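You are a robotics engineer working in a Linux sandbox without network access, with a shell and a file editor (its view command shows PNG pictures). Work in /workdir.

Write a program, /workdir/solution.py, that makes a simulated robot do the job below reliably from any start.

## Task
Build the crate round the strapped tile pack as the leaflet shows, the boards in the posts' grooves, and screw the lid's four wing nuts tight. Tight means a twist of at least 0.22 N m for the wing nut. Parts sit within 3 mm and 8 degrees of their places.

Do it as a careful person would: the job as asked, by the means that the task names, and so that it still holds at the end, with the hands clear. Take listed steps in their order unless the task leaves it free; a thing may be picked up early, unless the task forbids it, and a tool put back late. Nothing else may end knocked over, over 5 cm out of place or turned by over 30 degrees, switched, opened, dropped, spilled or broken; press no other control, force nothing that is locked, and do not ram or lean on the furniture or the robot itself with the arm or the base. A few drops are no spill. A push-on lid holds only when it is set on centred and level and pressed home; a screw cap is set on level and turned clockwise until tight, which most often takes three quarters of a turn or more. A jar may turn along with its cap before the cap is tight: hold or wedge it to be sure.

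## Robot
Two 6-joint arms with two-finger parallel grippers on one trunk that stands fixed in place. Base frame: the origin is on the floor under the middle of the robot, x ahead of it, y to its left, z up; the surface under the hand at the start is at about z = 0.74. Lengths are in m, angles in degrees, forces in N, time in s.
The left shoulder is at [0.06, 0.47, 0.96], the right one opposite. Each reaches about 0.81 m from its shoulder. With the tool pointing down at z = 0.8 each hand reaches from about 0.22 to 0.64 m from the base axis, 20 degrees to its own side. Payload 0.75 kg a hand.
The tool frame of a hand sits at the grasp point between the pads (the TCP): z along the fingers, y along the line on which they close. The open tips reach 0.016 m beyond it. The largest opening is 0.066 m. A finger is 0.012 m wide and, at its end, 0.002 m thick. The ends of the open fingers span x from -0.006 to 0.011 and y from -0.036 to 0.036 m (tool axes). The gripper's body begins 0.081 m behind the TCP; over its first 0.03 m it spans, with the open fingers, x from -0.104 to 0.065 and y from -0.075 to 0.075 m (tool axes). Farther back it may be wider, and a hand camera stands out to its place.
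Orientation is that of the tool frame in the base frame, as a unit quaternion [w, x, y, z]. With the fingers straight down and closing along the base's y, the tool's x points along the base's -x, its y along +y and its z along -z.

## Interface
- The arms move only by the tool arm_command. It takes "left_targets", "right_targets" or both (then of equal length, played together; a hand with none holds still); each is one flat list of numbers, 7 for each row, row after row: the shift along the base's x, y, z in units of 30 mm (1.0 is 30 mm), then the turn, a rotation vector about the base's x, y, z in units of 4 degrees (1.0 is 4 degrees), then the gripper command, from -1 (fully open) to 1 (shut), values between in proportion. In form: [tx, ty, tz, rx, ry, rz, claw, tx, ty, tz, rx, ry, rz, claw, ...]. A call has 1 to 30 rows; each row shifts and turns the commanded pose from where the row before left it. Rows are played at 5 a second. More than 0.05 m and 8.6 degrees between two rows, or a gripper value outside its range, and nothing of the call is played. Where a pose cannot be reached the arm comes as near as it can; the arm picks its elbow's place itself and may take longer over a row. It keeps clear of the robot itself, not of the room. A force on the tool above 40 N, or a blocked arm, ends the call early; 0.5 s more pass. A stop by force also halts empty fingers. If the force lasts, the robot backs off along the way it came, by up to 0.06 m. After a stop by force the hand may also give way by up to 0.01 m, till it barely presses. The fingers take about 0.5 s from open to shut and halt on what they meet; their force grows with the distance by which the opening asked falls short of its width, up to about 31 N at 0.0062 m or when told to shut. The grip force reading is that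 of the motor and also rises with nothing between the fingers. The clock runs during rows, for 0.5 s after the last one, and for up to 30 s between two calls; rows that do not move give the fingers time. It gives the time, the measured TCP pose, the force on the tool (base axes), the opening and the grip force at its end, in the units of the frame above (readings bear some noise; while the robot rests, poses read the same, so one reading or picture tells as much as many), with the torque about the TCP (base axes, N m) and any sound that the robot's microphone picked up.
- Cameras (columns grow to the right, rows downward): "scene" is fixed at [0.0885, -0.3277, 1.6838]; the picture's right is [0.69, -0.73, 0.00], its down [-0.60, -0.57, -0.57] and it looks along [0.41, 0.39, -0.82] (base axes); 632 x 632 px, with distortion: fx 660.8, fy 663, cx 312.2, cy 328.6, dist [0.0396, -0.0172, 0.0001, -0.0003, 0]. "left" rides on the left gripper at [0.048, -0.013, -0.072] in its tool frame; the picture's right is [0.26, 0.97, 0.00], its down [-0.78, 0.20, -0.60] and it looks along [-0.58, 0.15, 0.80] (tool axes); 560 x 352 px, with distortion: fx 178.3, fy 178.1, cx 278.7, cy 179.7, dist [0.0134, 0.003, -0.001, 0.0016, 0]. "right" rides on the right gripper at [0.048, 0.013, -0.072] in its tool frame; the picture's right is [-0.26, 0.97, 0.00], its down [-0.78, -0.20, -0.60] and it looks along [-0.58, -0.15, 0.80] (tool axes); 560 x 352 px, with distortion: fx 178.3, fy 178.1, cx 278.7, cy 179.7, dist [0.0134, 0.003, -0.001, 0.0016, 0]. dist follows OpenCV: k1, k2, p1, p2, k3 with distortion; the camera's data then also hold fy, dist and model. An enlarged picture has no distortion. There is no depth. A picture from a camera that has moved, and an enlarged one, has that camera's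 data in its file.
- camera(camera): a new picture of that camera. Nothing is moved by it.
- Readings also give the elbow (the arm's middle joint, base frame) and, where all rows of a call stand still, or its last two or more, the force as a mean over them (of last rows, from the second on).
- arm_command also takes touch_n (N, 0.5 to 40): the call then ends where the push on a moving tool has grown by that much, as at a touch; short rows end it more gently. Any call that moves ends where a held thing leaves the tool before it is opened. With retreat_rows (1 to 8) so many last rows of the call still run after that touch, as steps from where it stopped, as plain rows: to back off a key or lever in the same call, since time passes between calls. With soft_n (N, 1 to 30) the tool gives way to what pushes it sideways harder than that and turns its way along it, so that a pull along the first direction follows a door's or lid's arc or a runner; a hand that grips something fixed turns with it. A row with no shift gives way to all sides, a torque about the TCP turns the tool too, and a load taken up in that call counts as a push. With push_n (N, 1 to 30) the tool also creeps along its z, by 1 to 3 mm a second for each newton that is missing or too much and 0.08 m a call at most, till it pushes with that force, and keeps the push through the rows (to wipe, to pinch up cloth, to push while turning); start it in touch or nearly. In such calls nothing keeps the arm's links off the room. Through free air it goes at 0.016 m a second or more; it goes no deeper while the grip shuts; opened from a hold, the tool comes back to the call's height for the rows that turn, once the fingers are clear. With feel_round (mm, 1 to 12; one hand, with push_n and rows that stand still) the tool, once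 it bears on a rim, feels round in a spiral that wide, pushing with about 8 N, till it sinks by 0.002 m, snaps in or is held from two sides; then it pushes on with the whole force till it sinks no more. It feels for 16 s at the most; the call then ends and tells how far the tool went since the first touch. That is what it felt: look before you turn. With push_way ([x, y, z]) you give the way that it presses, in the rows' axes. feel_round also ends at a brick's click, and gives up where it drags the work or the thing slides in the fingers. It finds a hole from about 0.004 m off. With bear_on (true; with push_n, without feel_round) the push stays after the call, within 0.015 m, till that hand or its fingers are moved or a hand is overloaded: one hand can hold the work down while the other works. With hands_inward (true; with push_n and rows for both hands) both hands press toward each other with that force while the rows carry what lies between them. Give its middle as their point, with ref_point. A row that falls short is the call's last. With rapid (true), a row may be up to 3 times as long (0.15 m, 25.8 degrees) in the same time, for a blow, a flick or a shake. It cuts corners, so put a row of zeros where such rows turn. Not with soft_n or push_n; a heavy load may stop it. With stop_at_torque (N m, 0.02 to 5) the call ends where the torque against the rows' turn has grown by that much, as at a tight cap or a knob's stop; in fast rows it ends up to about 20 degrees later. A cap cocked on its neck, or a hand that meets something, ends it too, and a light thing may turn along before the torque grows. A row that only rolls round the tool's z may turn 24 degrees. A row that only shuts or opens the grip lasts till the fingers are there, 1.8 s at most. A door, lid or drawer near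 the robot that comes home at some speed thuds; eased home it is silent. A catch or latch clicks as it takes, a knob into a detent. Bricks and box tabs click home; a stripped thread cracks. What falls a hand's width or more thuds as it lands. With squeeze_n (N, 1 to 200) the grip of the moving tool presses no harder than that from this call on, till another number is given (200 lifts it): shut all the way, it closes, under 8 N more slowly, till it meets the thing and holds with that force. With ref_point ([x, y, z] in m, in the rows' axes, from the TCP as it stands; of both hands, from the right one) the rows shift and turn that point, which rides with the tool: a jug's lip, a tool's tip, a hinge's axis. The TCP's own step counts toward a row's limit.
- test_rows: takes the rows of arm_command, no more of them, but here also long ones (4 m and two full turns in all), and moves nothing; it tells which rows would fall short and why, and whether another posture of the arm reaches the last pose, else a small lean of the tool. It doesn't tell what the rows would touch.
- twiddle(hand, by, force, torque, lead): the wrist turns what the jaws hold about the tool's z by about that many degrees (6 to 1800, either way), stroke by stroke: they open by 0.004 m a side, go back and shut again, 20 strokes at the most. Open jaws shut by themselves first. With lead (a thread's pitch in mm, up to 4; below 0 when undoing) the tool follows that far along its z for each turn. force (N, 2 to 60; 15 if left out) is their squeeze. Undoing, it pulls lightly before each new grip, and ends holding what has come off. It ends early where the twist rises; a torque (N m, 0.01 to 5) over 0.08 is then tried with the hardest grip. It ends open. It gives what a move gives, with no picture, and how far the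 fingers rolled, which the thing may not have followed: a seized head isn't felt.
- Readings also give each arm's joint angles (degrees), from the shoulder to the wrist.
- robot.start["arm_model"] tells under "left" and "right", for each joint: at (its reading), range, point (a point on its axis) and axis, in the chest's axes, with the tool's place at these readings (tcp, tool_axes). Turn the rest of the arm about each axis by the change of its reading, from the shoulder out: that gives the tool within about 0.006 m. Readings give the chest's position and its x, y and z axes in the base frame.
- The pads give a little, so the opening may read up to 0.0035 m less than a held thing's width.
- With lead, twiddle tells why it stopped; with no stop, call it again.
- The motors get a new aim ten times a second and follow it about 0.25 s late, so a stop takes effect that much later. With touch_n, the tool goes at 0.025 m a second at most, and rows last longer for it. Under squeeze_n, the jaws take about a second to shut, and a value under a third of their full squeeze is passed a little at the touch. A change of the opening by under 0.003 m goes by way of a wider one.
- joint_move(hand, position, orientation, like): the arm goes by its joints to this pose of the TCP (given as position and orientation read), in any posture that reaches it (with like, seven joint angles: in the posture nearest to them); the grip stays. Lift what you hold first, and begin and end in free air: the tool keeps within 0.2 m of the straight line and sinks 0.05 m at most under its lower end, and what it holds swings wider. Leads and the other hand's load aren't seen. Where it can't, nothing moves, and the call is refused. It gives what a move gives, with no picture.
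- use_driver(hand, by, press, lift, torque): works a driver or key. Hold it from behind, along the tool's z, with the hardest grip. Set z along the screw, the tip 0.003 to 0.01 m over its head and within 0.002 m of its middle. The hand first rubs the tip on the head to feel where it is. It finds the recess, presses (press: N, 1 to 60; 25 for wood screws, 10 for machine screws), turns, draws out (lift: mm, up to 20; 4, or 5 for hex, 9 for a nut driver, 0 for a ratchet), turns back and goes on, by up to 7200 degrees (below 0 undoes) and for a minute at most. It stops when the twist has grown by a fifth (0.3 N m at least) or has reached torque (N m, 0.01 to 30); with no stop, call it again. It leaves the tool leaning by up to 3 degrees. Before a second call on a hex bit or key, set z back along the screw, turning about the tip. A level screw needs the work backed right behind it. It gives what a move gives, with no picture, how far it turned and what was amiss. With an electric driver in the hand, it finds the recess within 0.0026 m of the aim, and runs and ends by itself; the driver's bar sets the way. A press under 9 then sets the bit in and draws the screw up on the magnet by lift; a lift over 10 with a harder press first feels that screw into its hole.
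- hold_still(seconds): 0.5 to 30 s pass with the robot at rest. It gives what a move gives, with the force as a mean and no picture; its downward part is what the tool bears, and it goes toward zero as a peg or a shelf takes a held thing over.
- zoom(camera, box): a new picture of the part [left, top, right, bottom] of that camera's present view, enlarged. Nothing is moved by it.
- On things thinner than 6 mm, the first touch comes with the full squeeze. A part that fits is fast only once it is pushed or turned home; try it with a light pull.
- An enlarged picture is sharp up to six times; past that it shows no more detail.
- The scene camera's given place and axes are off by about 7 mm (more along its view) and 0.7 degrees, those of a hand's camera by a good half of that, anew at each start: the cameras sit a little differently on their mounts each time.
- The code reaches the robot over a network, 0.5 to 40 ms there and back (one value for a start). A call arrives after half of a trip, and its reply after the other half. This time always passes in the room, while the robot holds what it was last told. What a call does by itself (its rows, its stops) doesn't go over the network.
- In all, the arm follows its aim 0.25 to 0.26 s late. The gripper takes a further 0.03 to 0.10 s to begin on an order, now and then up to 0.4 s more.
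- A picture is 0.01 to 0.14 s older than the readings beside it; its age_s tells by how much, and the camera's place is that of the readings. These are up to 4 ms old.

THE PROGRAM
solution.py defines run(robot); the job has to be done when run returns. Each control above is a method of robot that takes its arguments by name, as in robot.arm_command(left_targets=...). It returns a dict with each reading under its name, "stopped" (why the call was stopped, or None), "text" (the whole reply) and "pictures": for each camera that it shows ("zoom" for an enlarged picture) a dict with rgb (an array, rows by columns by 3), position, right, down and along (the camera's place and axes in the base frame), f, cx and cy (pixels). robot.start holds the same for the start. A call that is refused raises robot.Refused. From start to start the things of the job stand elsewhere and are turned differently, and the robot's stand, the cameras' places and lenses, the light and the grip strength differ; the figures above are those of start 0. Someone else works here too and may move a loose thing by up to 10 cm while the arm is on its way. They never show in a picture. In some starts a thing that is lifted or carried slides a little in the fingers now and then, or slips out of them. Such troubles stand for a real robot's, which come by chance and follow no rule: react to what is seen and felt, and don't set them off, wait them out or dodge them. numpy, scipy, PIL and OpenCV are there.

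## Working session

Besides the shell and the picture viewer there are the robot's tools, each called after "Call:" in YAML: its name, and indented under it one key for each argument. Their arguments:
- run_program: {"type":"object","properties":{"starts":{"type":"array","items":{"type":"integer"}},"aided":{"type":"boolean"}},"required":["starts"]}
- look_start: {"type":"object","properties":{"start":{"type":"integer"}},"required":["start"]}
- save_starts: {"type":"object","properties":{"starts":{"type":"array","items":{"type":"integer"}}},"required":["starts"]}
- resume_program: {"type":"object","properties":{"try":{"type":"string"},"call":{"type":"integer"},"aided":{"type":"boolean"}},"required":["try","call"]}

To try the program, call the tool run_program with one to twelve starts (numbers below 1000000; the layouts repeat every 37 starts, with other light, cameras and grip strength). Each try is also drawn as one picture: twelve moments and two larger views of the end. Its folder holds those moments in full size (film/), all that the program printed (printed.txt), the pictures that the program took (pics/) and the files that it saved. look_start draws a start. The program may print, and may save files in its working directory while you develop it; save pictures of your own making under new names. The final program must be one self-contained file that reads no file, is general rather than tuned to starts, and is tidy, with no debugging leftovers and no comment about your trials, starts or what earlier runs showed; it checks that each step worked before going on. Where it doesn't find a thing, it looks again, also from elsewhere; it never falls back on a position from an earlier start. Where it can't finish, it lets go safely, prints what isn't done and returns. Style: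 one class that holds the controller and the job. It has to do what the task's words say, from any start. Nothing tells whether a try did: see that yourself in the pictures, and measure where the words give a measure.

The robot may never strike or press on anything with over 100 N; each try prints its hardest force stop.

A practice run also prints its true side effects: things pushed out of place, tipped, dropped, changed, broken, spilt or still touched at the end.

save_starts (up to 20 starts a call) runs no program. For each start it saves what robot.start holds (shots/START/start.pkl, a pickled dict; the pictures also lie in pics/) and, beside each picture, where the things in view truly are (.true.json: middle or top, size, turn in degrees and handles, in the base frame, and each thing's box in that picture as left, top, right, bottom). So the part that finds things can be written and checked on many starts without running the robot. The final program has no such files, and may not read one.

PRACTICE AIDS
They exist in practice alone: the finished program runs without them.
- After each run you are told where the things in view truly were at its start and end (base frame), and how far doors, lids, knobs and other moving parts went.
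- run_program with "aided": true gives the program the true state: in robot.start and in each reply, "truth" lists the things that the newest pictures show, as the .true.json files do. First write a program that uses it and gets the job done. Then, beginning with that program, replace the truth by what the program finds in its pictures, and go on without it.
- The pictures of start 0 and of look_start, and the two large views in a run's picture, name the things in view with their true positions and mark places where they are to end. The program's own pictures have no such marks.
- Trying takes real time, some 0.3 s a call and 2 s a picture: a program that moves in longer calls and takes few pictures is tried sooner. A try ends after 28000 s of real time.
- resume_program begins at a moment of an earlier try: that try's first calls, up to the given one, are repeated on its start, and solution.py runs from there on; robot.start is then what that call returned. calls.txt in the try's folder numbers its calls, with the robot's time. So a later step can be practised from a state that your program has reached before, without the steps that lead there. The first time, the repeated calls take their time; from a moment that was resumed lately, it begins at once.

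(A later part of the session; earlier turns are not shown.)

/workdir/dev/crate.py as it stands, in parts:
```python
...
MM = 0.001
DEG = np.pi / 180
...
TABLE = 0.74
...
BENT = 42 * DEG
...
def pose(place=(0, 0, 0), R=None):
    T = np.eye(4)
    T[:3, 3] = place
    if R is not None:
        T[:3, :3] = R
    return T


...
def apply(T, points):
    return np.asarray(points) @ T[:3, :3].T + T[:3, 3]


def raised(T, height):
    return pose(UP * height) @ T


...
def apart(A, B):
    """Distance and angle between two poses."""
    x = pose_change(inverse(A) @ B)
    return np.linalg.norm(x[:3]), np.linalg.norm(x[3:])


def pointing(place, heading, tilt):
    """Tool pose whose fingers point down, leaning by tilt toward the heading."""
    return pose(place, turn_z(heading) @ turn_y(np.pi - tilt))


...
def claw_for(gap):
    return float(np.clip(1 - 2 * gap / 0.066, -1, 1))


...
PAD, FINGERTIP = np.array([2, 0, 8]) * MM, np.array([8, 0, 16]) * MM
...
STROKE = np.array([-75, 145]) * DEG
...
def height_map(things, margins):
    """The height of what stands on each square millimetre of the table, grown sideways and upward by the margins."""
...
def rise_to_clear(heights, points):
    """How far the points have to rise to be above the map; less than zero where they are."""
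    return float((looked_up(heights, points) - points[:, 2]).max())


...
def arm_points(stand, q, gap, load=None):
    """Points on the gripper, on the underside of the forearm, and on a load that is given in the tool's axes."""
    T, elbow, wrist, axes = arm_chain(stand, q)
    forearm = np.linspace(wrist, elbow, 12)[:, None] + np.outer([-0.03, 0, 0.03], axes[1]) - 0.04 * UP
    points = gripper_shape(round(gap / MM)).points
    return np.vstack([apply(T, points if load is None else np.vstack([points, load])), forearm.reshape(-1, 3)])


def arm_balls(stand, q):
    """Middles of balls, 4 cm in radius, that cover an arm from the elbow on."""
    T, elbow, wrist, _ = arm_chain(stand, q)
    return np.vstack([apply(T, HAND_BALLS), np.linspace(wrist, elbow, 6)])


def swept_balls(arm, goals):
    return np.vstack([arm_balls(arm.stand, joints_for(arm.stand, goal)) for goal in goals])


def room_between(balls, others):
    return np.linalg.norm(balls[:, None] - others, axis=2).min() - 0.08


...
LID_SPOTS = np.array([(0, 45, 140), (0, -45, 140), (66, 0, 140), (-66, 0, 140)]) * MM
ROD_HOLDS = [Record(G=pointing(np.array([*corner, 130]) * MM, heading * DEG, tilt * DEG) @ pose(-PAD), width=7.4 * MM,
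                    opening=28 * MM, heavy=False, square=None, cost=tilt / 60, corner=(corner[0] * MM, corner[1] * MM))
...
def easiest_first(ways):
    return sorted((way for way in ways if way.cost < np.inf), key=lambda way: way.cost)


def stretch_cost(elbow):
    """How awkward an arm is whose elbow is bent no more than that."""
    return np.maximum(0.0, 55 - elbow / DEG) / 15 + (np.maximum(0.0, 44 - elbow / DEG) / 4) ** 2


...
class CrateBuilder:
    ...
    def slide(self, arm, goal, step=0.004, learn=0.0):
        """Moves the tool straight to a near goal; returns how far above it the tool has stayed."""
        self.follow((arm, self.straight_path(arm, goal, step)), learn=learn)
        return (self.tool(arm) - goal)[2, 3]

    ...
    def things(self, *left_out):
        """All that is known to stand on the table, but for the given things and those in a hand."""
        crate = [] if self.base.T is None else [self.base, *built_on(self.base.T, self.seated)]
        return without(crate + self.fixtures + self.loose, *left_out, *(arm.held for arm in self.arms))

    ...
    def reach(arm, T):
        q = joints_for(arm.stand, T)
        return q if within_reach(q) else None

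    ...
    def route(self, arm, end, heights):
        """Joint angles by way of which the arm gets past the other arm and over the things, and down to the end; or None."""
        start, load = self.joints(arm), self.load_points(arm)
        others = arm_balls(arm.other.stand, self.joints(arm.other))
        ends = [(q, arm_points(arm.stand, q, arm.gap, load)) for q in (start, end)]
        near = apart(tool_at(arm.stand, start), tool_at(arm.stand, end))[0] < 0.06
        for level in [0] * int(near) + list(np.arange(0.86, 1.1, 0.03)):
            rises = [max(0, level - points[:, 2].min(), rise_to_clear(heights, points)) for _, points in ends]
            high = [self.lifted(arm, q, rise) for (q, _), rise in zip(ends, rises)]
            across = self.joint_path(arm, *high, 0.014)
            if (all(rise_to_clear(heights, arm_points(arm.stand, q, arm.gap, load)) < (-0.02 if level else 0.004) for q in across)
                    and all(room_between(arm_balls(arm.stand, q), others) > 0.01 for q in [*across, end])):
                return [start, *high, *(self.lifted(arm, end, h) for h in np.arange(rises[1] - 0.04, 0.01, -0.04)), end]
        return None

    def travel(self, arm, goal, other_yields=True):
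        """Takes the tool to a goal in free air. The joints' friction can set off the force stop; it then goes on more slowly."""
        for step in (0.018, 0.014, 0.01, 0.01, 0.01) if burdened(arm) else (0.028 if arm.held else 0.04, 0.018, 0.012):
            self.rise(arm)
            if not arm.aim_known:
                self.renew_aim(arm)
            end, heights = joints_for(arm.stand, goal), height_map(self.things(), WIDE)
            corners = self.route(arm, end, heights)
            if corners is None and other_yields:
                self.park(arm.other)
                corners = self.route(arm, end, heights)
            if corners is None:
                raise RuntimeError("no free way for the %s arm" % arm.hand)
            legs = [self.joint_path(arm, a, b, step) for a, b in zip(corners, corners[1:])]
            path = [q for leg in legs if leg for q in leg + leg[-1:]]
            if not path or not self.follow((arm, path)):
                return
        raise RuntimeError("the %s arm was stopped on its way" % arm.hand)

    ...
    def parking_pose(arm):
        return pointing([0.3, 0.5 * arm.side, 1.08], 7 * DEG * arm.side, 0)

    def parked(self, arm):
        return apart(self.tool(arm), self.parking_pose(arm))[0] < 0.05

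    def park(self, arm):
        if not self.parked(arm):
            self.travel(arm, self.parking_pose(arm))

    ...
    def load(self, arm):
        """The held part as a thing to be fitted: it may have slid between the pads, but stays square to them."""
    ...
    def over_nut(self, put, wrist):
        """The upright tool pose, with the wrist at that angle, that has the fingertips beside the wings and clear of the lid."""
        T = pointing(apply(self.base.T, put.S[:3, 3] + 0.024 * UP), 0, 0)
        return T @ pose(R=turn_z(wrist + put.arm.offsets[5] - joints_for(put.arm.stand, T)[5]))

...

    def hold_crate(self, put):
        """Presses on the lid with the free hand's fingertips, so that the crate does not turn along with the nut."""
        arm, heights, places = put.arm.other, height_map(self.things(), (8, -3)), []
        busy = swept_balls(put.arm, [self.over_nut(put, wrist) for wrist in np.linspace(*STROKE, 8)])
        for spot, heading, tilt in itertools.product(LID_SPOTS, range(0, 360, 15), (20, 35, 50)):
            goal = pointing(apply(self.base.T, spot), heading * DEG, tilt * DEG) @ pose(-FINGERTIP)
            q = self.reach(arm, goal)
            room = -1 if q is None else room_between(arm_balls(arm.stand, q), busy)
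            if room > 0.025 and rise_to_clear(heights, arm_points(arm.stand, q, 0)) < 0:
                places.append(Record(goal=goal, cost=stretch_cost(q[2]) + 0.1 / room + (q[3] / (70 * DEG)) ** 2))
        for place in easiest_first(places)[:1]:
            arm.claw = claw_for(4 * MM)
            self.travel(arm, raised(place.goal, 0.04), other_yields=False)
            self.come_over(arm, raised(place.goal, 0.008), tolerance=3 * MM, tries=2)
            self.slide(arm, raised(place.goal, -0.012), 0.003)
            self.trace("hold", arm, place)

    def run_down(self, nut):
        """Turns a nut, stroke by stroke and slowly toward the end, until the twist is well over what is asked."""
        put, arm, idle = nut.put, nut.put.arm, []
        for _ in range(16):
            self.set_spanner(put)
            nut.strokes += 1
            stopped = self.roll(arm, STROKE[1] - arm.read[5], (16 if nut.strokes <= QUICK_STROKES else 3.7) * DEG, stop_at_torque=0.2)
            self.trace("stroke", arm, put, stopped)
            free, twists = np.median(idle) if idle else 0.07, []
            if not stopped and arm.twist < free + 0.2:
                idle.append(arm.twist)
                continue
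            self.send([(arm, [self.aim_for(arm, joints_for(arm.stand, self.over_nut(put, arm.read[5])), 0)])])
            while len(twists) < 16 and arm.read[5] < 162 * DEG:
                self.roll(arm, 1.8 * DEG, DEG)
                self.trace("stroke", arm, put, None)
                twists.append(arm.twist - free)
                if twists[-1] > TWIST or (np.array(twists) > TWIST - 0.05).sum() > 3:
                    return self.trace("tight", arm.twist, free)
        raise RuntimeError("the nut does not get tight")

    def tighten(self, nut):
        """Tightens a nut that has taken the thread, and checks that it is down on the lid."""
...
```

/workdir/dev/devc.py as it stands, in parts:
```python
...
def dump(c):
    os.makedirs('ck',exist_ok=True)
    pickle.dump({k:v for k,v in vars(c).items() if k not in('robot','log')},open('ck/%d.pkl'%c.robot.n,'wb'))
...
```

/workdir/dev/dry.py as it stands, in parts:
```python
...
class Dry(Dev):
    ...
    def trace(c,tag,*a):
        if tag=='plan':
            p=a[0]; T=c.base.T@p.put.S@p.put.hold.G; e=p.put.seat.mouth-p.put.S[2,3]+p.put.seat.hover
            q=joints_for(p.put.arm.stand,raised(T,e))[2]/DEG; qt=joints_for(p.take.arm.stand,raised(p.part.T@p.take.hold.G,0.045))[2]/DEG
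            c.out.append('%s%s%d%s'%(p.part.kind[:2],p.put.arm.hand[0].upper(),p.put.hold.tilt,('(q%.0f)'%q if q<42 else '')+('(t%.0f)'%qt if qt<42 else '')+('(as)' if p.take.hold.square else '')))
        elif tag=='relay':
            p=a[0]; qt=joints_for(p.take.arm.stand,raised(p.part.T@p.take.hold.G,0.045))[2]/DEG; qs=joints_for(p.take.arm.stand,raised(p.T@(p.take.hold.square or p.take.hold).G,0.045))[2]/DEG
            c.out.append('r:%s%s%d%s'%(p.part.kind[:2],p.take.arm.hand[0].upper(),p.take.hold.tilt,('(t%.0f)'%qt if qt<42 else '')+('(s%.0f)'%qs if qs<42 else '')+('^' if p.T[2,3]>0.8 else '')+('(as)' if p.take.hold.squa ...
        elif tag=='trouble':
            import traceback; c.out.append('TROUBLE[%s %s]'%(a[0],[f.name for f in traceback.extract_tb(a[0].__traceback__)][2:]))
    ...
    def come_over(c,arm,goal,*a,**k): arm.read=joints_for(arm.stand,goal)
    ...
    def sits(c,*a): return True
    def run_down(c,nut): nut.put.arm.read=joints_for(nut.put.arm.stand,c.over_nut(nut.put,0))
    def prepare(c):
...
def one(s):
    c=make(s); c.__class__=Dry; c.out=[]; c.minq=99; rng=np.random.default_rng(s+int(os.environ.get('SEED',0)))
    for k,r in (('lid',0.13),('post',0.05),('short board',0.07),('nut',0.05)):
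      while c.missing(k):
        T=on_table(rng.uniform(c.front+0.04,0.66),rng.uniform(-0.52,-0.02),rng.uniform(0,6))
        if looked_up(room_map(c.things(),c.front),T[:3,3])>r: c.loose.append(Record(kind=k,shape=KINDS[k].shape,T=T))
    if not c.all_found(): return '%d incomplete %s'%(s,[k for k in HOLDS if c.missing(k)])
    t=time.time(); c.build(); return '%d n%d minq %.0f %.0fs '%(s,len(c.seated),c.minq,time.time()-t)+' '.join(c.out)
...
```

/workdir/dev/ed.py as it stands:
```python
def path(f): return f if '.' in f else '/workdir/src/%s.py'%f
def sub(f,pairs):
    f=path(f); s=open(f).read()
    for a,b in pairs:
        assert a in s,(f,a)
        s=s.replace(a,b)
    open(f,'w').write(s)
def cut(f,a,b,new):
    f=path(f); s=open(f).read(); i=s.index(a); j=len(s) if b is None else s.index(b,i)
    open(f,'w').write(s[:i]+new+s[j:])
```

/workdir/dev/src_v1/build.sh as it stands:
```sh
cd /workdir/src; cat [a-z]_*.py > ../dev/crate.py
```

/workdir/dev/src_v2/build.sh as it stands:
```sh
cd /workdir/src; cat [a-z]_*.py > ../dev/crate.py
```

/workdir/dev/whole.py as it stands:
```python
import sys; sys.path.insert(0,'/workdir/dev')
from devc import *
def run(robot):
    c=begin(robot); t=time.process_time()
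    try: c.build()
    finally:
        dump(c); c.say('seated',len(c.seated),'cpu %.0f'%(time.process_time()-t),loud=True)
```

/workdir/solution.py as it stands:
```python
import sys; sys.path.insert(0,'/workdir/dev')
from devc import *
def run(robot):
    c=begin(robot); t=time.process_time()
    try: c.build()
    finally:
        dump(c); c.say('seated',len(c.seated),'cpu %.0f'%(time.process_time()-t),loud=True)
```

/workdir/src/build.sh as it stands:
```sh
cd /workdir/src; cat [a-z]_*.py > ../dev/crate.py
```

```bash
cd /workdir/dev; cat > e1.py <<'E'
from ed import *
sub('h_job',[('height_map(self.things(), (8, -3))','height_map(self.things(), (8, 6))'),
('''rise_to_clear(heights, arm_points(arm.stand, q, 0)) < 0:''','''rise_to_clear(heights, arm_points(arm.stand, q, 0).clip([-1, -1, TABLE + 0.147])) < 0:''')])
sub('dry.py',[('''        elif tag=='trouble':''','''        elif tag=='hold': c.out.append('H%.1f/%.0f'%(a[1].cost,np.arccos(-a[1].goal[2,2])/DEG))
        elif tag=='trouble':''')])
E
python3 e1.py && sh ../src/build.sh; time OMP_NUM_THREADS=1 python3 dry.py $(seq 0 36) > dry0.txt; sed 's/ pa.* li[LR]/ .. li/' dry0.txt | cut -c1-250; grep -o "^[0-9]* \|TROUBLE\[[^]]*\]" dry0.txt | tr '\n' ' ' | cut -c1-1500
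```

```text
0 n18 minq 42 12s r:poL0 .. li-30 r:nuR0 nuL0 H3.8/50 r:nuR0 nuL0 r:nuR0 nuL0 H4.1/50 r:nuR0 nuL0
1 n15 minq 39 10s .. li50(q39) r:nuR0 nuL0 TROUBLE[no free way for the right arm ['fill_seat', 'tighten', 'hold_crate', 'travel']] TROUBLE[no free way for the right arm ['fill_seat', 'tighten', 'hold_crate', 'travel']] TROUBLE[no free way for the rig
2 n18 minq 40 12s r:poL0 r:poL0 r:shR0 r:shR0 r:nuR0 .. li10 nuR0 H3.8/50 nuR0 H4.4/50 r:nuR0^ nuL0 H4.3/50 r:nuR10^ nuL0 H4.9/50
3 n18 minq 42 11s r:nuR0 r:poL0 .. li10(as) nuR0 H3.8/50 nuR0 H4.4/50 r:nuR0^ nuL0 H4.1/50 r:nuR10^ nuL0 H4.6/50
4 n18 minq 42 13s r:poL0 r:poL20 .. li40 r:nuR20^ nuL0 H3.7/50 r:nuR20^ nuL0 r:nuR20^ nuL0 H4.0/50 r:nuR20^ nuL0
5 n18 minq 41 13s r:poL0 r:nuR0 .. li10 nuR0 H3.9/50 nuR0 H4.2/50 r:nuR0^ nuL0 H4.5/50 r:nuR0^ nuL0 H4.1/50
6 n18 minq 40 10s .. li20(t42) nuR0 H2.5/50 nuR0 nuR0 r:nuR0^ nuL0 H4.1/50
7 n18 minq 40 11s r:poL0 .. li10 nuR0 H3.4/50 nuR0 H4.5/50 r:nuR10^ nuL0 H4.5/50 r:nuR20^ nuL0 H4.2/50
8 n18 minq 35 14s .. li30 r:nuR0 nuL0 r:nuR0 nuL0 H3.8/50 r:nuR0 nuL0 r:nuR0 nuL0
9 n18 minq 40 11s r:poR0 .. li0 nuR0 H2.4/50 nuR0 r:nuR10 nuR0 r:nuR30^ nuL0 H4.1/50
10 n18 minq 39 11s .. li10 nuR0 H4.8/50 nuR0 H3.6/50 r:nuR10^ nuL0 H4.1/50 r:nuR30^ nuL0 H5.2/50
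11 n18 minq 42 11s .. li10 nuR0 H3.9/50 nuR0 H4.6/50 r:nuR0^ nuL0 H4.7/50 r:nuR0^ nuL0 H3.6/50
12 n18 minq 41 12s .. li0 nuR0 H3.6/50 nuR0 H4.8/50 r:nuR0^ nuL0 H3.7/50 r:nuR0^ nuL0 H4.9/50
13 n18 minq 21 11s .. li0 nuR0 H2.8/50 nuR0 H18.7/50 r:nuR10^ nuL0 H4.0/50 r:nuR10^ nuL0
14 n18 minq 42 12s .. li30 nuR0 H3.8/50 r:nuR0 nuL0 H4.1/50 r:nuR20^ nuL0 r:nuR-30^ nuL0 H4.0/50
15 n18 minq 42 11s .. li0 nuR0 H2.4/50 nuR0 nuR0 r:nuR30^ nuL0 H4.1/50
16 n18 minq 42 13s r:nuL0 .. li30 nuL0 H3.8/50 r:nuR0 nuL0 r:nuR0 nuL0 r:nuR30^ nuL0
17 n18 minq 42 12s r:nuR10 .. li0 nuR0 H4.1/50 nuR0 H4.4/50 r:nuR20^ nuL0 H4.5/50 r:nuR30^ nuL0 H3.7/50
18 n18 minq 42 12s .. li0 nuR0 H3.9/50 nuR0 H4.5/50 r:nuR0^ nuL0 H4.8/50 r:nuR40^ nuL0 H3.5/50
19 n18 minq 41 12s r:poL0 .. li0 nuR0 H3.7/50 nuR0 H4.5/50 r:nuR0^ nuL0 H4.1/50 r:nuR50^ nuL0 H4.7/50
20 n18 minq 40 11s r:poL0 .. li10 nuR0 H2.4/50 nuR0 nuR0 r:nuR0^ nuL0 H4.1/50
21 n18 minq 42 11s r:poL0 r:poR0 .. li10 nuR0 nuR0 H2.9/50 r:nuR0^ nuL0 H3.9/50 r:nuR10^ nuL0
22 n18 minq 37 13s .. li10 nuR0 H4.1/50 nuR0 H4.0/50 r:nuR0^ nuL0 H3.7/50 r:nuR30^(as) nuL0 H4.5/50
23 n18 minq 42 14s r:poR0 r:nuR0 r:nuR10 .. li30 r:nuR0 nuL0 H3.9/50 r:nuR0 nuL0 r:nuR0 nuL0 r:nuR10 nuL0
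24 n18 minq 42 12s .. li10 nuR0 H3.5/50 nuR0 H4.5/50 r:nuR0^ nuL0 H4.5/50 r:nuR20^ nuL0 H4.2/50
25 n18 minq 37 11s r:nuR0 .. li20(as) nuR0 H4.0/50 nuR0 H4.2/50 r:nuR0^ nuL0 H3.7/50 r:nuR0^ nuL0 H4.4/50
26 n18 minq 40 11s r:poL0 r:poL0 r:nuR0 .. li0 nuR0 H4.0/50 nuR0 H4.5/50 nuR0 r:nuR10^ nuL0 H4.9/50
27 n18 minq 40 10s r:poR10 r:nuR30 .. li0 nuR0 H2.8/50 nuR0 r:nuR10 nuR0 r:nuR30^ nuL0 H4.0/50
28 n18 minq 42 12s r:poL0 .. li0 nuR0 H3.5/50 nuR0 H4.5/50 r:nuR0^ nuL0 H4.6/50 r:nuR0^ nuL0 H4.2/50
29 n16 minq 42 12s r:nuR0 r:poL20 r:nuR20 r:paL0 .. li0 nuR0 nuR0 TROUBLE[no free way for the left arm ['fill_seat', 'tighten', 'hold_crate', 'travel']] TROUBLE[no free way for the left arm ['fill_seat', 'tighten', 'hold_crate', 'travel']] TROUBLE[no
30 n18 minq 40 12s r:poL0 r:poL0 .. li0 nuR0 H3.9/50 nuR0 H4.3/50 r:nuR0^ nuL0 H3.7/50 r:nuR20^ nuL0 H4.6/50
31 n18 minq 42 12s r:poL0 r:poR0 .. li10 nuR0 H3.6/50 nuR0 H4.6/50 r:nuR0^ nuL0 H4.6/50 r:nuR0^ nuL0 H4.2/50
32 n18 minq 42 13s r:nuR0 r:poR0 r:poL0 .. li10 nuR0 H3.8/50 nuR0 H4.4/50 r:nuR0^ nuL0 H4.5/50 r:nuR0^ nuL0 H4.1/50
33 n10 minq 42 9s r:poR0 r:poL0 paL10 poR0 poL0 poL0 poL10 shR0 r:shR20 shL0 loL0 loL0 shR0 TROUBLE[there is no way to bring the next part into reach ['fill_seat', 'within_grasp', 'relay']] TROUBLE[there is no way to bring the next part into reach ['
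34 n18 minq 42 12s r:poL0 r:poL0 .. li10 nuR0 H3.6/50 nuR0 H4.5/50 r:nuR10^ nuL0 H4.2/50 r:nuR10^ nuL0 H4.7/50
35 n18 minq 41 12s r:nuL10 .. li10 nuL0 H4.6/50 nuR0 H3.8/50 r:nuR10 nuR0 H3.8/50 r:nuR30^ nuL0 H4.0/50
36 n18 minq 33 11s r:poL0 .. li20 nuR0 H3.9/50 nuR0 H4.3/50 r:nuR-30^ nuL0 H3.7/50 r:nuR30^ nuL0 H4.3/50
Not done: the wing nuts, because no free way for the left arm.
Not done: the upper boards, the lid, the wing nuts, because there is no way to bring the next part into reach.
Not done: the wing nuts, because no free way for the right arm.
0  1  TROUBLE[no free way for the right arm ['fill_seat', 'tighten', 'hold_crate', 'travel'] TROUBLE[no free way for the right arm ['fill_seat', 'tighten', 'hold_crate', 'travel'] TROUBLE[no free way for the right arm ['fill_seat', 'tighten', 'hold_crate', 'travel'] TROUBLE[no free way for the right arm ['fill_seat', 'tighten', 'hold_crate', 'travel'] TROUBLE[no free way for the right arm ['fill_seat', 'tighten', 'hold_crate', 'travel'] 2  3  4  5  6  7  8  9  10  11  12  13  14  15  16  17  18  19  20  21  22  23  24  25  26  27  28  29  TROUBLE[no free way for the left arm ['fill_seat', 'tighten', 'hold_crate', 'travel'] TROUBLE[no free way for the left arm ['fill_seat', 'tighten', 'hold_crate', 'travel'] TROUBLE[no free way for the left arm ['fill_seat', 'tighten', 'hold_crate', 'travel'] TROUBLE[no free way for the left arm ['fill_seat', 'tighten', 'hold_crate', 'travel'] TROUBLE[no free way for the left arm ['fill_seat', 'tighten', 'hold_crate', 'travel'] 30  31  32  33  TROUBLE[there is no way to bring the next part into reach ['fill_seat', 'within_grasp', 'relay'] TROUBLE[there is no way to bring the next part into reach ['fill_seat', 'within_grasp', 'relay'] TROUBLE[there is no way to bring the next part into reach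 ['fill_seat', 'within_grasp', 'relay'] TROUBLE[there is no way to bring the next part into reach ['fill_seat', 'within_grasp', 'relay'] TROUBLE[there is no way to bring the next part into reach ['fill_seat', 'within_grasp', 'relay'] 34  35  36  
real	3m42.030s
user	7m10.963s
sys	0m1.820s
```

```bash
cd /workdir/dev; cat > t_h0.py <<'E'
from dry import *
class D2(Dry):
    def hold_crate(c,put):
        os.makedirs('hs',exist_ok=True); c.k=getattr(c,'k',0)+1
        pickle.dump(({k:v for k,v in vars(c).items() if k not in('robot','log')},put),open('hs/%d_%d.pkl'%(c.s,c.k),'wb'))
import dry
def two(s):
    D2.s=s; dry.Dry=D2; return one(s)[:12]
if __name__=='__main__':
    import multiprocessing as mp
    with mp.Pool(2) as p: print(list(p.imap(two,range(37))))
E
time OMP_NUM_THREADS=1 python3 t_h0.py | tail -1 | cut -c1-100
cat > t_h1.py <<'E'
from dry import *
import glob
SP=np.array([(x,y,140) for x in (-45,0,45) for y in (-62,62)]+[(x,y,140) for x in (-82,82) for y in (-22,22)])*MM
def f(fn):
    d,put=pickle.load(open(fn,'rb')); c=Dry.__new__(Dry); vars(c).update(d)
    arm,heights=put.arm.other,height_map(c.things(),(8,5))
    busy = swept_balls(put.arm, [c.over_nut(put, wrist) for wrist in np.linspace(*STROKE, 8)])
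    best={}
    for spot,heading,tilt in itertools.product(SP,range(0,360,15),(-65,-50,-35,35,50,65,78)):
        tip=np.array([8 if tilt>0 else -3,0,16])*MM
        goal=pointing(apply(c.base.T,spot),heading*DEG,tilt*DEG)@pose(-tip); q=c.reach(arm,goal)
        if q is None or q[2]<38*DEG or c.reach(arm,raised(goal,0.04)) is None: continue
        room=room_between(arm_balls(arm.stand,q),busy)
        if room<=best.get(tilt,0): continue
        P=arm_points(arm.stand,q,0); P=P[np.linalg.norm(P-apply(goal,tip),axis=1)>0.03]
        if rise_to_clear(heights,P)<0: best[tilt]=room
    return fn,best
if __name__=='__main__':
    import multiprocessing as mp
    with mp.Pool(2) as p: R=p.map(f,sorted(glob.glob('hs/*.pkl')))
    for ts in [(35,50),(35,50,65),(35,50,65,78),(-65,-50,-35,35,50,65,78)]:
        v=np.array([max(b.get(t,0) for t in ts) for _,b in R]); print(ts,np.percentile(v,[0,2,5,10,25,50])*1000,(v<0.025).sum(),len(v))
    for fn,b in R:
        if max(b.values(),default=0)<0.03: print(fn,{k:round(v*1000) for k,v in b.items()})
E
time OMP_NUM_THREADS=1 python3 t_h1.py
```

```text
['0 n18 minq 4', '1 n18 minq 3', '2 n18 minq 4', '3 n18 minq 4', '4 n18 minq 4', '5 n18 minq 4', '6 
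(35, 50) [ 0.    0.    1.42 26.92 52.07 54.47] 12 144
(35, 50, 65) [ 0.    0.    4.62 45.8  80.33 83.52] 9 144
(35, 50, 65, 78) [ 0.    0.    6.26 50.09 82.85 90.18] 9 144
(-65, -50, -35, 35, 50, 65, 78) [ 0.    1.48 11.38 50.09 84.21 90.18] 9 144
hs/0_4.pkl {}
hs/16_4.pkl {65: 3, -50: 3}
hs/1_4.pkl {65: 2}
hs/23_4.pkl {-50: 3}
hs/26_3.pkl {-50: 11}
hs/27_3.pkl {-50: 14, 65: 16, 35: 1, 50: 9}
hs/29_1.pkl {}
hs/4_4.pkl {}
hs/8_4.pkl {78: 5, -65: 2, -50: 1}
real	3m32.900s
user	6m50.284s
sys	0m1.623s

real	0m13.669s
user	0m25.867s
sys	0m0.407s
```

```bash
cd /workdir/dev; cat > e1.py <<'E'
from ed import *
cut('h_job','    def hold_crate(self, put):','    def run_down','''    def hold_crate(self, put):
        """Presses on the lid with the free hand's fingertips, if there is room, so that the crate does not turn with the nut."""
        arm, heights, places = put.arm.other, height_map(self.things(), (8, 5)), []
        busy = swept_balls(put.arm, [self.over_nut(put, wrist) for wrist in np.linspace(*STROKE, 8)])
        for spot, heading, tilt in itertools.product(apply(self.base.T, PRESS_SPOTS), range(0, 360, 15), (35, 50, 62)):
            goal = pointing(spot, heading * DEG, tilt * DEG) @ pose(-FINGERTIP)
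            q = self.reach(arm, raised(goal, 0.04)) is not None and self.reach(arm, goal)
            if np.ndim(q) and q[2] > BENT:
                room, points = room_between(arm_balls(arm.stand, q), busy), arm_points(arm.stand, q, 0)
                if room > 0.025 and rise_to_clear(heights, points[np.linalg.norm(points - spot, axis=1) > 0.03]) < 0:
                    places.append(Record(goal=goal, cost=stretch_cost(q[2]) + 0.1 / room + (q[3] / (70 * DEG)) ** 2 + tilt / 40))
        for place in easiest_first(places)[:16:5]:
            with contextlib.suppress(RuntimeError):
                arm.claw = claw_for(4 * MM)
                self.travel(arm, raised(place.goal, 0.04), other_yields=False)
                self.come_over(arm, raised(place.goal, 0.008), tolerance=3 * MM, tries=2)
                self.slide(arm, raised(place.goal, -0.012), 0.003)
                return self.trace("hold", arm, place)

''')
sub('h_job',[('''                    return self.trace("tight", arm.twist, free)
''','''                    return self.trace("tight", arm.twist, free)
            if len(twists) > 8 and np.median(twists[-8:]) > 0.15:
                return self.trace("tight", "plateau", free)
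''')])
sub('d_room',[('''ROD_HOLDS = [''','''PRESS_SPOTS = np.array([*itertools.product((-45, 0, 45), (-62, 62), [140]), *itertools.product((-82, 82), (-22, 22), [140])]) * MM
ROD_HOLDS = [''')])
sub('e_control',[('''                self.park(arm.other)
''','''                self.park(arm.other, other_yields=False)
'''),('''    def park(self, arm):
        if not self.parked(arm):
            self.travel(arm, self.parking_pose(arm))''','''    def park(self, arm, **options):
        if not self.parked(arm):
            self.travel(arm, self.parking_pose(arm), **options)'''),
('''        near = apart(''','''        least = min(0.01, room_between(arm_balls(arm.stand, start), others) - 0.005)
        near = apart('''),('others) > 0.01 for q','others) > least for q')])
E
python3 e1.py && sh ../src/build.sh; time OMP_NUM_THREADS=1 python3 dry.py 0 1 2 6 13 16 21 26 27 29 | sed 's/ pa.* li[LR]/ .. li/' | cut -c1-250
```

```text
0 n18 minq 42 12s r:poL0 .. li-30 r:nuR0 nuL0 H4.0/62 r:nuR0 nuL0 r:nuR0 nuL0 H3.7/50 r:nuR0 nuL0
1 n18 minq 39 13s .. li50(q39) r:nuR0 nuL0 H4.6/50 r:nuR0 nuL0 H4.3/62 r:nuR0 nuL0 H3.8/50 r:nuR0 nuL0
2 n18 minq 40 12s r:poL0 r:poL0 r:shR0 r:shR0 r:nuR0 .. li10 nuR0 H3.3/62 nuR0 H3.9/62 r:nuR0^ nuL0 H3.6/62 r:nuR10^ nuL0 H3.9/62
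6 n18 minq 40 11s .. li20(t42) nuR0 H3.2/50 nuR0 H3.6/62 nuR0 H4.9/62 r:nuR0^ nuL0 H3.6/62
13 n18 minq 42 12s .. li0 nuR0 H3.4/50 nuR0 H3.5/62 r:nuR10^ nuL0 H3.8/50 r:nuR10^ nuL0 H3.5/50
16 n18 minq 42 13s r:nuL0 .. li30 nuL0 H3.7/50 r:nuR0 nuL0 H3.8/62 r:nuR0 nuL0 r:nuR30^ nuL0
21 n18 minq 42 12s r:poL0 r:poR0 .. li10 nuR0 H3.5/62 nuR0 H3.4/50 r:nuR0^ nuL0 H3.6/62 r:nuR10^ nuL0 H3.9/50
26 n18 minq 40 11s r:poL0 r:poL0 r:nuR0 .. li0 nuR0 H3.5/62 nuR0 H4.1/62 nuR0 r:nuR10^ nuL0 H4.1/62
27 n18 minq 40 11s r:poR10 r:nuR30 .. li0 nuR0 H3.4/50 nuR0 H3.6/62 r:nuR10 nuR0 r:nuR30^ nuL0 H3.8/50
29 n18 minq 42 13s r:nuR0 r:poL20 r:nuR20 r:paL0 .. li0 nuR0 nuR0 r:nuR20 nuR0 H4.0/62 r:nuR40 nuR0 H3.8/62
real	1m2.398s
user	1m58.177s
sys	0m0.629s
```

```bash
cd /workdir; cp dev/whole.py solution.py; rm -rf runs/03* runs/02* runs/01* runs/00* 2>/dev/null; ls runs | head -3
```

```text
040_start26
041_start14
042_start1
```

Call:
run_program:
  starts: [21,22,23,31]

```text
start 21: the program ran to its end; ended at 1449 s after 998 calls; force stops 1, the hardest at 40 N; side effects: none; picture: runs/045_start21/film.png
truly, at the start (base frame, m): crate base middle [0.541, -0.067, 0.815], turned -172.0 degrees; strapped tile pack middle [0.498, 0.304, 0.79], turned 13.0 degrees; grooved post middle [0.439, 0.077, 0.792], turned -133.0 degrees; grooved post middle [0.379, 0.297, 0.792], turned 159.0 degrees; grooved post middle [0.296, -0.043, 0.792], turned -61.0 degrees; grooved post middle [0.355, 0.227, 0.792], turned -65.0 degrees; long side board middle [0.525, 0.123, 0.774], turned -68.0 degrees; long side board middle [0.562, 0.138, 0.774], turned -68.0 degrees; long side board middle [0.599, 0.153, 0.774], turned -68.0 degrees; long side board middle [0.636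, 0.168, 0.774], turned -68.0 degrees; short side board middle [0.319, -0.225, 0.774], turned 7.0 degrees; short side board middle [0.314, -0.185, 0.774], turned 7.0 degrees; short side board middle [0.309, -0.145, 0.774], turned 7.0 degrees; short side board middle [0.304, -0.106, 0.774], turned 7.0 degrees; crate lid middle [0.484, -0.292, 0.756], turned -100.0 degrees; wing nut middle [0.267, -0.443, 0.75], turned 99.0 degrees
truly, at the end (base frame, m): crate base middle [0.354, 0.052, 0.815], turned 167.0 degrees; strapped tile pack middle [0.354, 0.052, 0.818], turned -13.0 degrees; grooved post middle [0.293, 0.123, 0.82], turned -103.0 degrees; grooved post middle [0.44, 0.088, 0.82], turned 169.0 degrees; grooved post middle [0.415, -0.019, 0.82], turned 76.0 degrees; grooved post middle [0.269, 0.016, 0.82], turned -12.0 degrees; long side board middle [0.366, 0.105, 0.794], turned 167.0 degrees; long side board middle [0.343, -0.002, 0.794], turned -14.0 degrees; long side board middle [0.343, -0.002, 0.846], turned -14.0 degrees; long side board middle [0.366, 0.105, 0.846], turned -13.0 degrees; short side board middle [0.428, 0.034, 0.846], turned -103.0 degrees; short side board middle [0.281, 0.069, 0.846], turned -103.0 degrees; short side board middle [0.428, 0.035, 0.794], turned -103.0 degrees; short side board middle [0.281, 0.069, 0.794], turned 77.0 degrees; crate lid middle [0.356, 0.053, 0.888], turned -13.0 degrees; wing nut middle [0.267, -0.443, 0.75], turned 99.0 degrees
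942 1318s TROUBLE the nut does not get tight ['<lambda>', 'fill_seat', 'tighten', 'run_down']
954 1341s TROUBLE the crate is not where it was ['<lambda>', 'fill_seat', 'tighten', 'measure', 'lose']
968 1376s TROUBLE the crate is not to be seen ['find_crate']
982 1408s TROUBLE the crate is not to be seen ['find_crate']
996 1440s TROUBLE the crate is not to be seen ['find_crate']
Not done: the wing nuts, because the crate is not to be seen.
998 1449s seated 15 cpu 165

start 22: the program ran to its end; ended at 1867 s after 1264 calls; force stops 0; side effects: none; picture: runs/045_start22/film.png
truly, at the start (base frame, m): crate base middle [0.472, 0.01, 0.815], turned -110.0 degrees; strapped tile pack middle [0.508, 0.391, 0.79], turned -5.0 degrees; grooved post middle [0.437, 0.174, 0.792], turned 105.0 degrees; grooved post middle [0.667, 0.088, 0.792], turned -150.0 degrees; grooved post middle [0.34, 0.344, 0.792], turned 83.0 degrees; grooved post middle [0.426, 0.225, 0.792], turned -179.0 degrees; long side board middle [0.533, 0.225, 0.774], turned -89.0 degrees; long side board middle [0.573, 0.225, 0.774], turned -89.0 degrees; long side board middle [0.613, 0.226, 0.774], turned -89.0 degrees; long side board middle [0.653, 0.227, 0.774], turned -89.0 degrees; short side board middle [0.41, -0.281, 0.774], turned 2.0 degrees; short side board middle [0.409, -0.241, 0.774], turned 2.0 degrees; short side board middle [0.407, -0.201, 0.774], turned 2.0 degrees; short side board middle [0.406, -0.161, 0.774], turned 2.0 degrees; crate lid middle [0.574, -0.235, 0.756], turned -84.0 degrees; wing nut middle [0.606, -0.445, 0.75], turned 2.0 degrees
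truly, at the end (base frame, m): crate base middle [0.385, 0.005, 0.815], turned -87.0 degrees; strapped tile pack middle [0.384, 0.004, 0.818], turned -87.0 degrees; grooved post middle [0.326, 0.076, 0.82], turned -87.0 degrees; grooved post middle [0.443, -0.067, 0.82], turned 95.0 degrees; grooved post middle [0.334, -0.073, 0.82], turned -2.0 degrees; grooved post middle [0.436, 0.082, 0.82], turned -179.0 degrees; long side board middle [0.33, 0.002, 0.794], turned 94.0 degrees; long side board middle [0.439, 0.007, 0.794], turned -87.0 degrees; long side board middle [0.33, 0.002, 0.846], turned -86.0 degrees; long side board middle [0.439, 0.007, 0.846], turned -87.0 degrees; short side board middle [0.389, -0.071, 0.846], turned 3.0 degrees; short side board middle [0.389, -0.071, 0.794], turned 3.0 degrees; short side board middle [0.38, 0.08, 0.794], turned -177.0 degrees; crate lid middle [0.384, 0.004, 0.888], turned -88.0 degrees; wing nut middle [0.443, -0.067, 0.89], turned 145.0 degrees; wing nut middle [0.334, -0.073, 0.89], turned -28.0 degrees
701 888s TROUBLE the lid is not where it was ['<lambda>', 'fill_seat', 'pick', 'grasp', 'refit', 'lose']
1264 1867s seated 18 cpu 125

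start 23: the program ran to its end; ended at 1364 s after 1049 calls; force stops 13, the hardest at 55 N; side effects: none; picture: runs/045_start23/film.png
truly, at the start (base frame, m): crate base middle [0.357, 0.09, 0.815], turned 152.0 degrees; strapped tile pack middle [0.534, 0.452, 0.79], turned 29.0 degrees; grooved post middle [0.418, 0.247, 0.792], turned -138.0 degrees; grooved post middle [0.37, 0.512, 0.792], turned -73.0 degrees; grooved post middle [0.491, 0.294, 0.792], turned 9.0 degrees; long side board middle [0.31, 0.386, 0.774], turned -104.0 degrees; long side board middle [0.349, 0.377, 0.774], turned -104.0 degrees; long side board middle [0.388, 0.367, 0.774], turned -104.0 degrees; long side board middle [0.426, 0.357, 0.774], turned -104.0 degrees; short side board middle [0.288, -0.19, 0.774], turned 2.0 degrees; short side board middle [0.286, -0.151, 0.774], turned 2.0 degrees; short side board middle [0.284, -0.111, 0.774], turned 2.0 degrees; short side board middle [0.283, -0.071, 0.774], turned 2.0 degrees; crate lid middle [0.457, -0.164, 0.756], turned -86.0 degrees; wing nut middle [0.614, -0.267, 0.75], turned -3.0 degrees; wing nut middle [0.228, -0.366, 0.75], turned 77.0 degrees
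truly, at the end (base frame, m): crate base middle [0.328, 0.168, 0.815], turned -168.0 degrees; strapped tile pack middle [0.328, 0.169, 0.818], turned 11.0 degrees; grooved post middle [0.39, 0.237, 0.82], turned -165.0 degrees; grooved post middle [0.266, 0.1, 0.82], turned 17.0 degrees; grooved post middle [0.412, 0.13, 0.82], turned 96.0 degrees; grooved post middle [0.244, 0.207, 0.82], turned -81.0 degrees; long side board middle [0.31, 0.386, 0.774], turned -104.0 degrees; long side board middle [0.317, 0.221, 0.794], turned -168.0 degrees; long side board middle [0.339, 0.116, 0.794], turned -168.0 degrees; long side board middle [0.426, 0.357, 0.774], turned -104.0 degrees; short side board middle [0.298, -0.017, 0.744], turned -1.0 degrees; short side board middle [0.402, 0.184, 0.846], turned -78.0 degrees; short side board middle [0.403, 0.184, 0.794], turned -78.0 degrees; short side board middle [0.254, 0.153, 0.794], turned 102.0 degrees; crate lid middle [0.457, -0.164, 0.756], turned -86.0 degrees; wing nut middle [0.614, -0.267, 0.75], turned -3.0 degrees
499 657s TROUBLE the left arm was stopped on its way ['<lambda>', 'fill_seat', 'approach', 'attend', 'travel']
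505 664s TROUBLE the left arm was stopped on its way ['empty_hands', 'set_down', 'travel']
642 842s TROUBLE the right arm has met something ['<lambda>', 'fill_seat', 'within_grasp', 'relay', 'pick', 'grasp', 'come_over']
649 853s TROUBLE the right arm has met something ['<lambda>', 'fill_seat', 'within_grasp', 'relay', 'pick', 'grasp', 'come_over']
656 863s TROUBLE the right arm has met something ['<lambda>', 'fill_seat', 'within_grasp', 'relay', 'pick', 'grasp', 'come_over']
729 969s TROUBLE the short board is not where it was ['<lambda>', 'fill_seat', 'within_grasp', 'relay', 'pick', 'grasp', 'refit', 'lose']
749 1004s TROUBLE the right arm was stopped on its way ['<lambda>', 'fill_seat', 'within_grasp', 'relay', 'set_down', 'travel']
778 1058s TROUBLE the short board is not where it was ['<lambda>', 'fill_seat', 'pick', 'grasp', 'refit', 'lose']
917 1216s TROUBLE not all parts are to be seen: short board ['search', 'survey']
1049 1364s TROUBLE not all parts are to be seen: short board ['search', 'survey']
Not done: the upper boards, the lid, the wing nuts, because not all parts are to be seen: short board.
1049 1364s seated 10 cpu 126

start 31: the program ran to its end; ended at 2107 s after 1410 calls; force stops 0; side effects: none; picture: runs/045_start31/film.png
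truly, at the start (base frame, m): crate base middle [0.508, 0.002, 0.815], turned 80.0 degrees; strapped tile pack middle [0.593, 0.374, 0.79], turned -32.0 degrees; grooved post middle [0.349, -0.026, 0.792], turned -178.0 degrees; grooved post middle [0.301, 0.091, 0.792], turned 150.0 degrees; grooved post middle [0.314, 0.414, 0.792], turned -87.0 degrees; grooved post middle [0.429, 0.446, 0.792], turned 63.0 degrees; long side board middle [0.356, 0.228, 0.774], turned -73.0 degrees; long side board middle [0.394, 0.24, 0.774], turned -73.0 degrees; long side board middle [0.432, 0.252, 0.774], turned -73.0 degrees; long side board middle [0.471, 0.264, 0.774], turned -73.0 degrees; short side board middle [0.296, -0.269, 0.774], turned 4.0 degrees; short side board middle [0.293, -0.229, 0.774], turned 4.0 degrees; short side board middle [0.29, -0.189, 0.774], turned 4.0 degrees; short side board middle [0.287, -0.149, 0.774], turned 4.0 degrees; crate lid middle [0.443, -0.233, 0.756], turned -88.0 degrees; wing nut middle [0.322, -0.375, 0.75], turned -70.0 degrees
truly, at the end (base frame, m): crate base middle [0.342, 0.015, 0.815], turned 81.0 degrees; strapped tile pack middle [0.342, 0.016, 0.818], turned -99.0 degrees; grooved post middle [0.384, -0.068, 0.82], turned 81.0 degrees; grooved post middle [0.299, 0.097, 0.82], turned -99.0 degrees; grooved post middle [0.276, -0.05, 0.82], turned -9.0 degrees; grooved post middle [0.408, 0.08, 0.82], turned 170.0 degrees; long side board middle [0.287, 0.023, 0.794], turned -99.0 degrees; long side board middle [0.396, 0.007, 0.794], turned 81.0 degrees; long side board middle [0.396, 0.007, 0.846], turned 81.0 degrees; long side board middle [0.287, 0.023, 0.846], turned -99.0 degrees; short side board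 middle [0.354, 0.089, 0.794], turned 171.0 degrees; short side board middle [0.354, 0.089, 0.846], turned 172.0 degrees; crate lid middle [0.342, 0.014, 0.888], turned 81.0 degrees; wing nut middle [0.299, 0.097, 0.89], turned -115.0 degrees; wing nut middle [0.408, 0.08, 0.89], turned -102.0 degrees; wing nut middle [0.276, -0.051, 0.89], turned -14.0 degrees
1178 1725s TROUBLE the crate is not where it was ['<lambda>', 'fill_seat', 'tighten', 'sits', 'measure', 'lose']
1410 2107s seated 18 cpu 151
```

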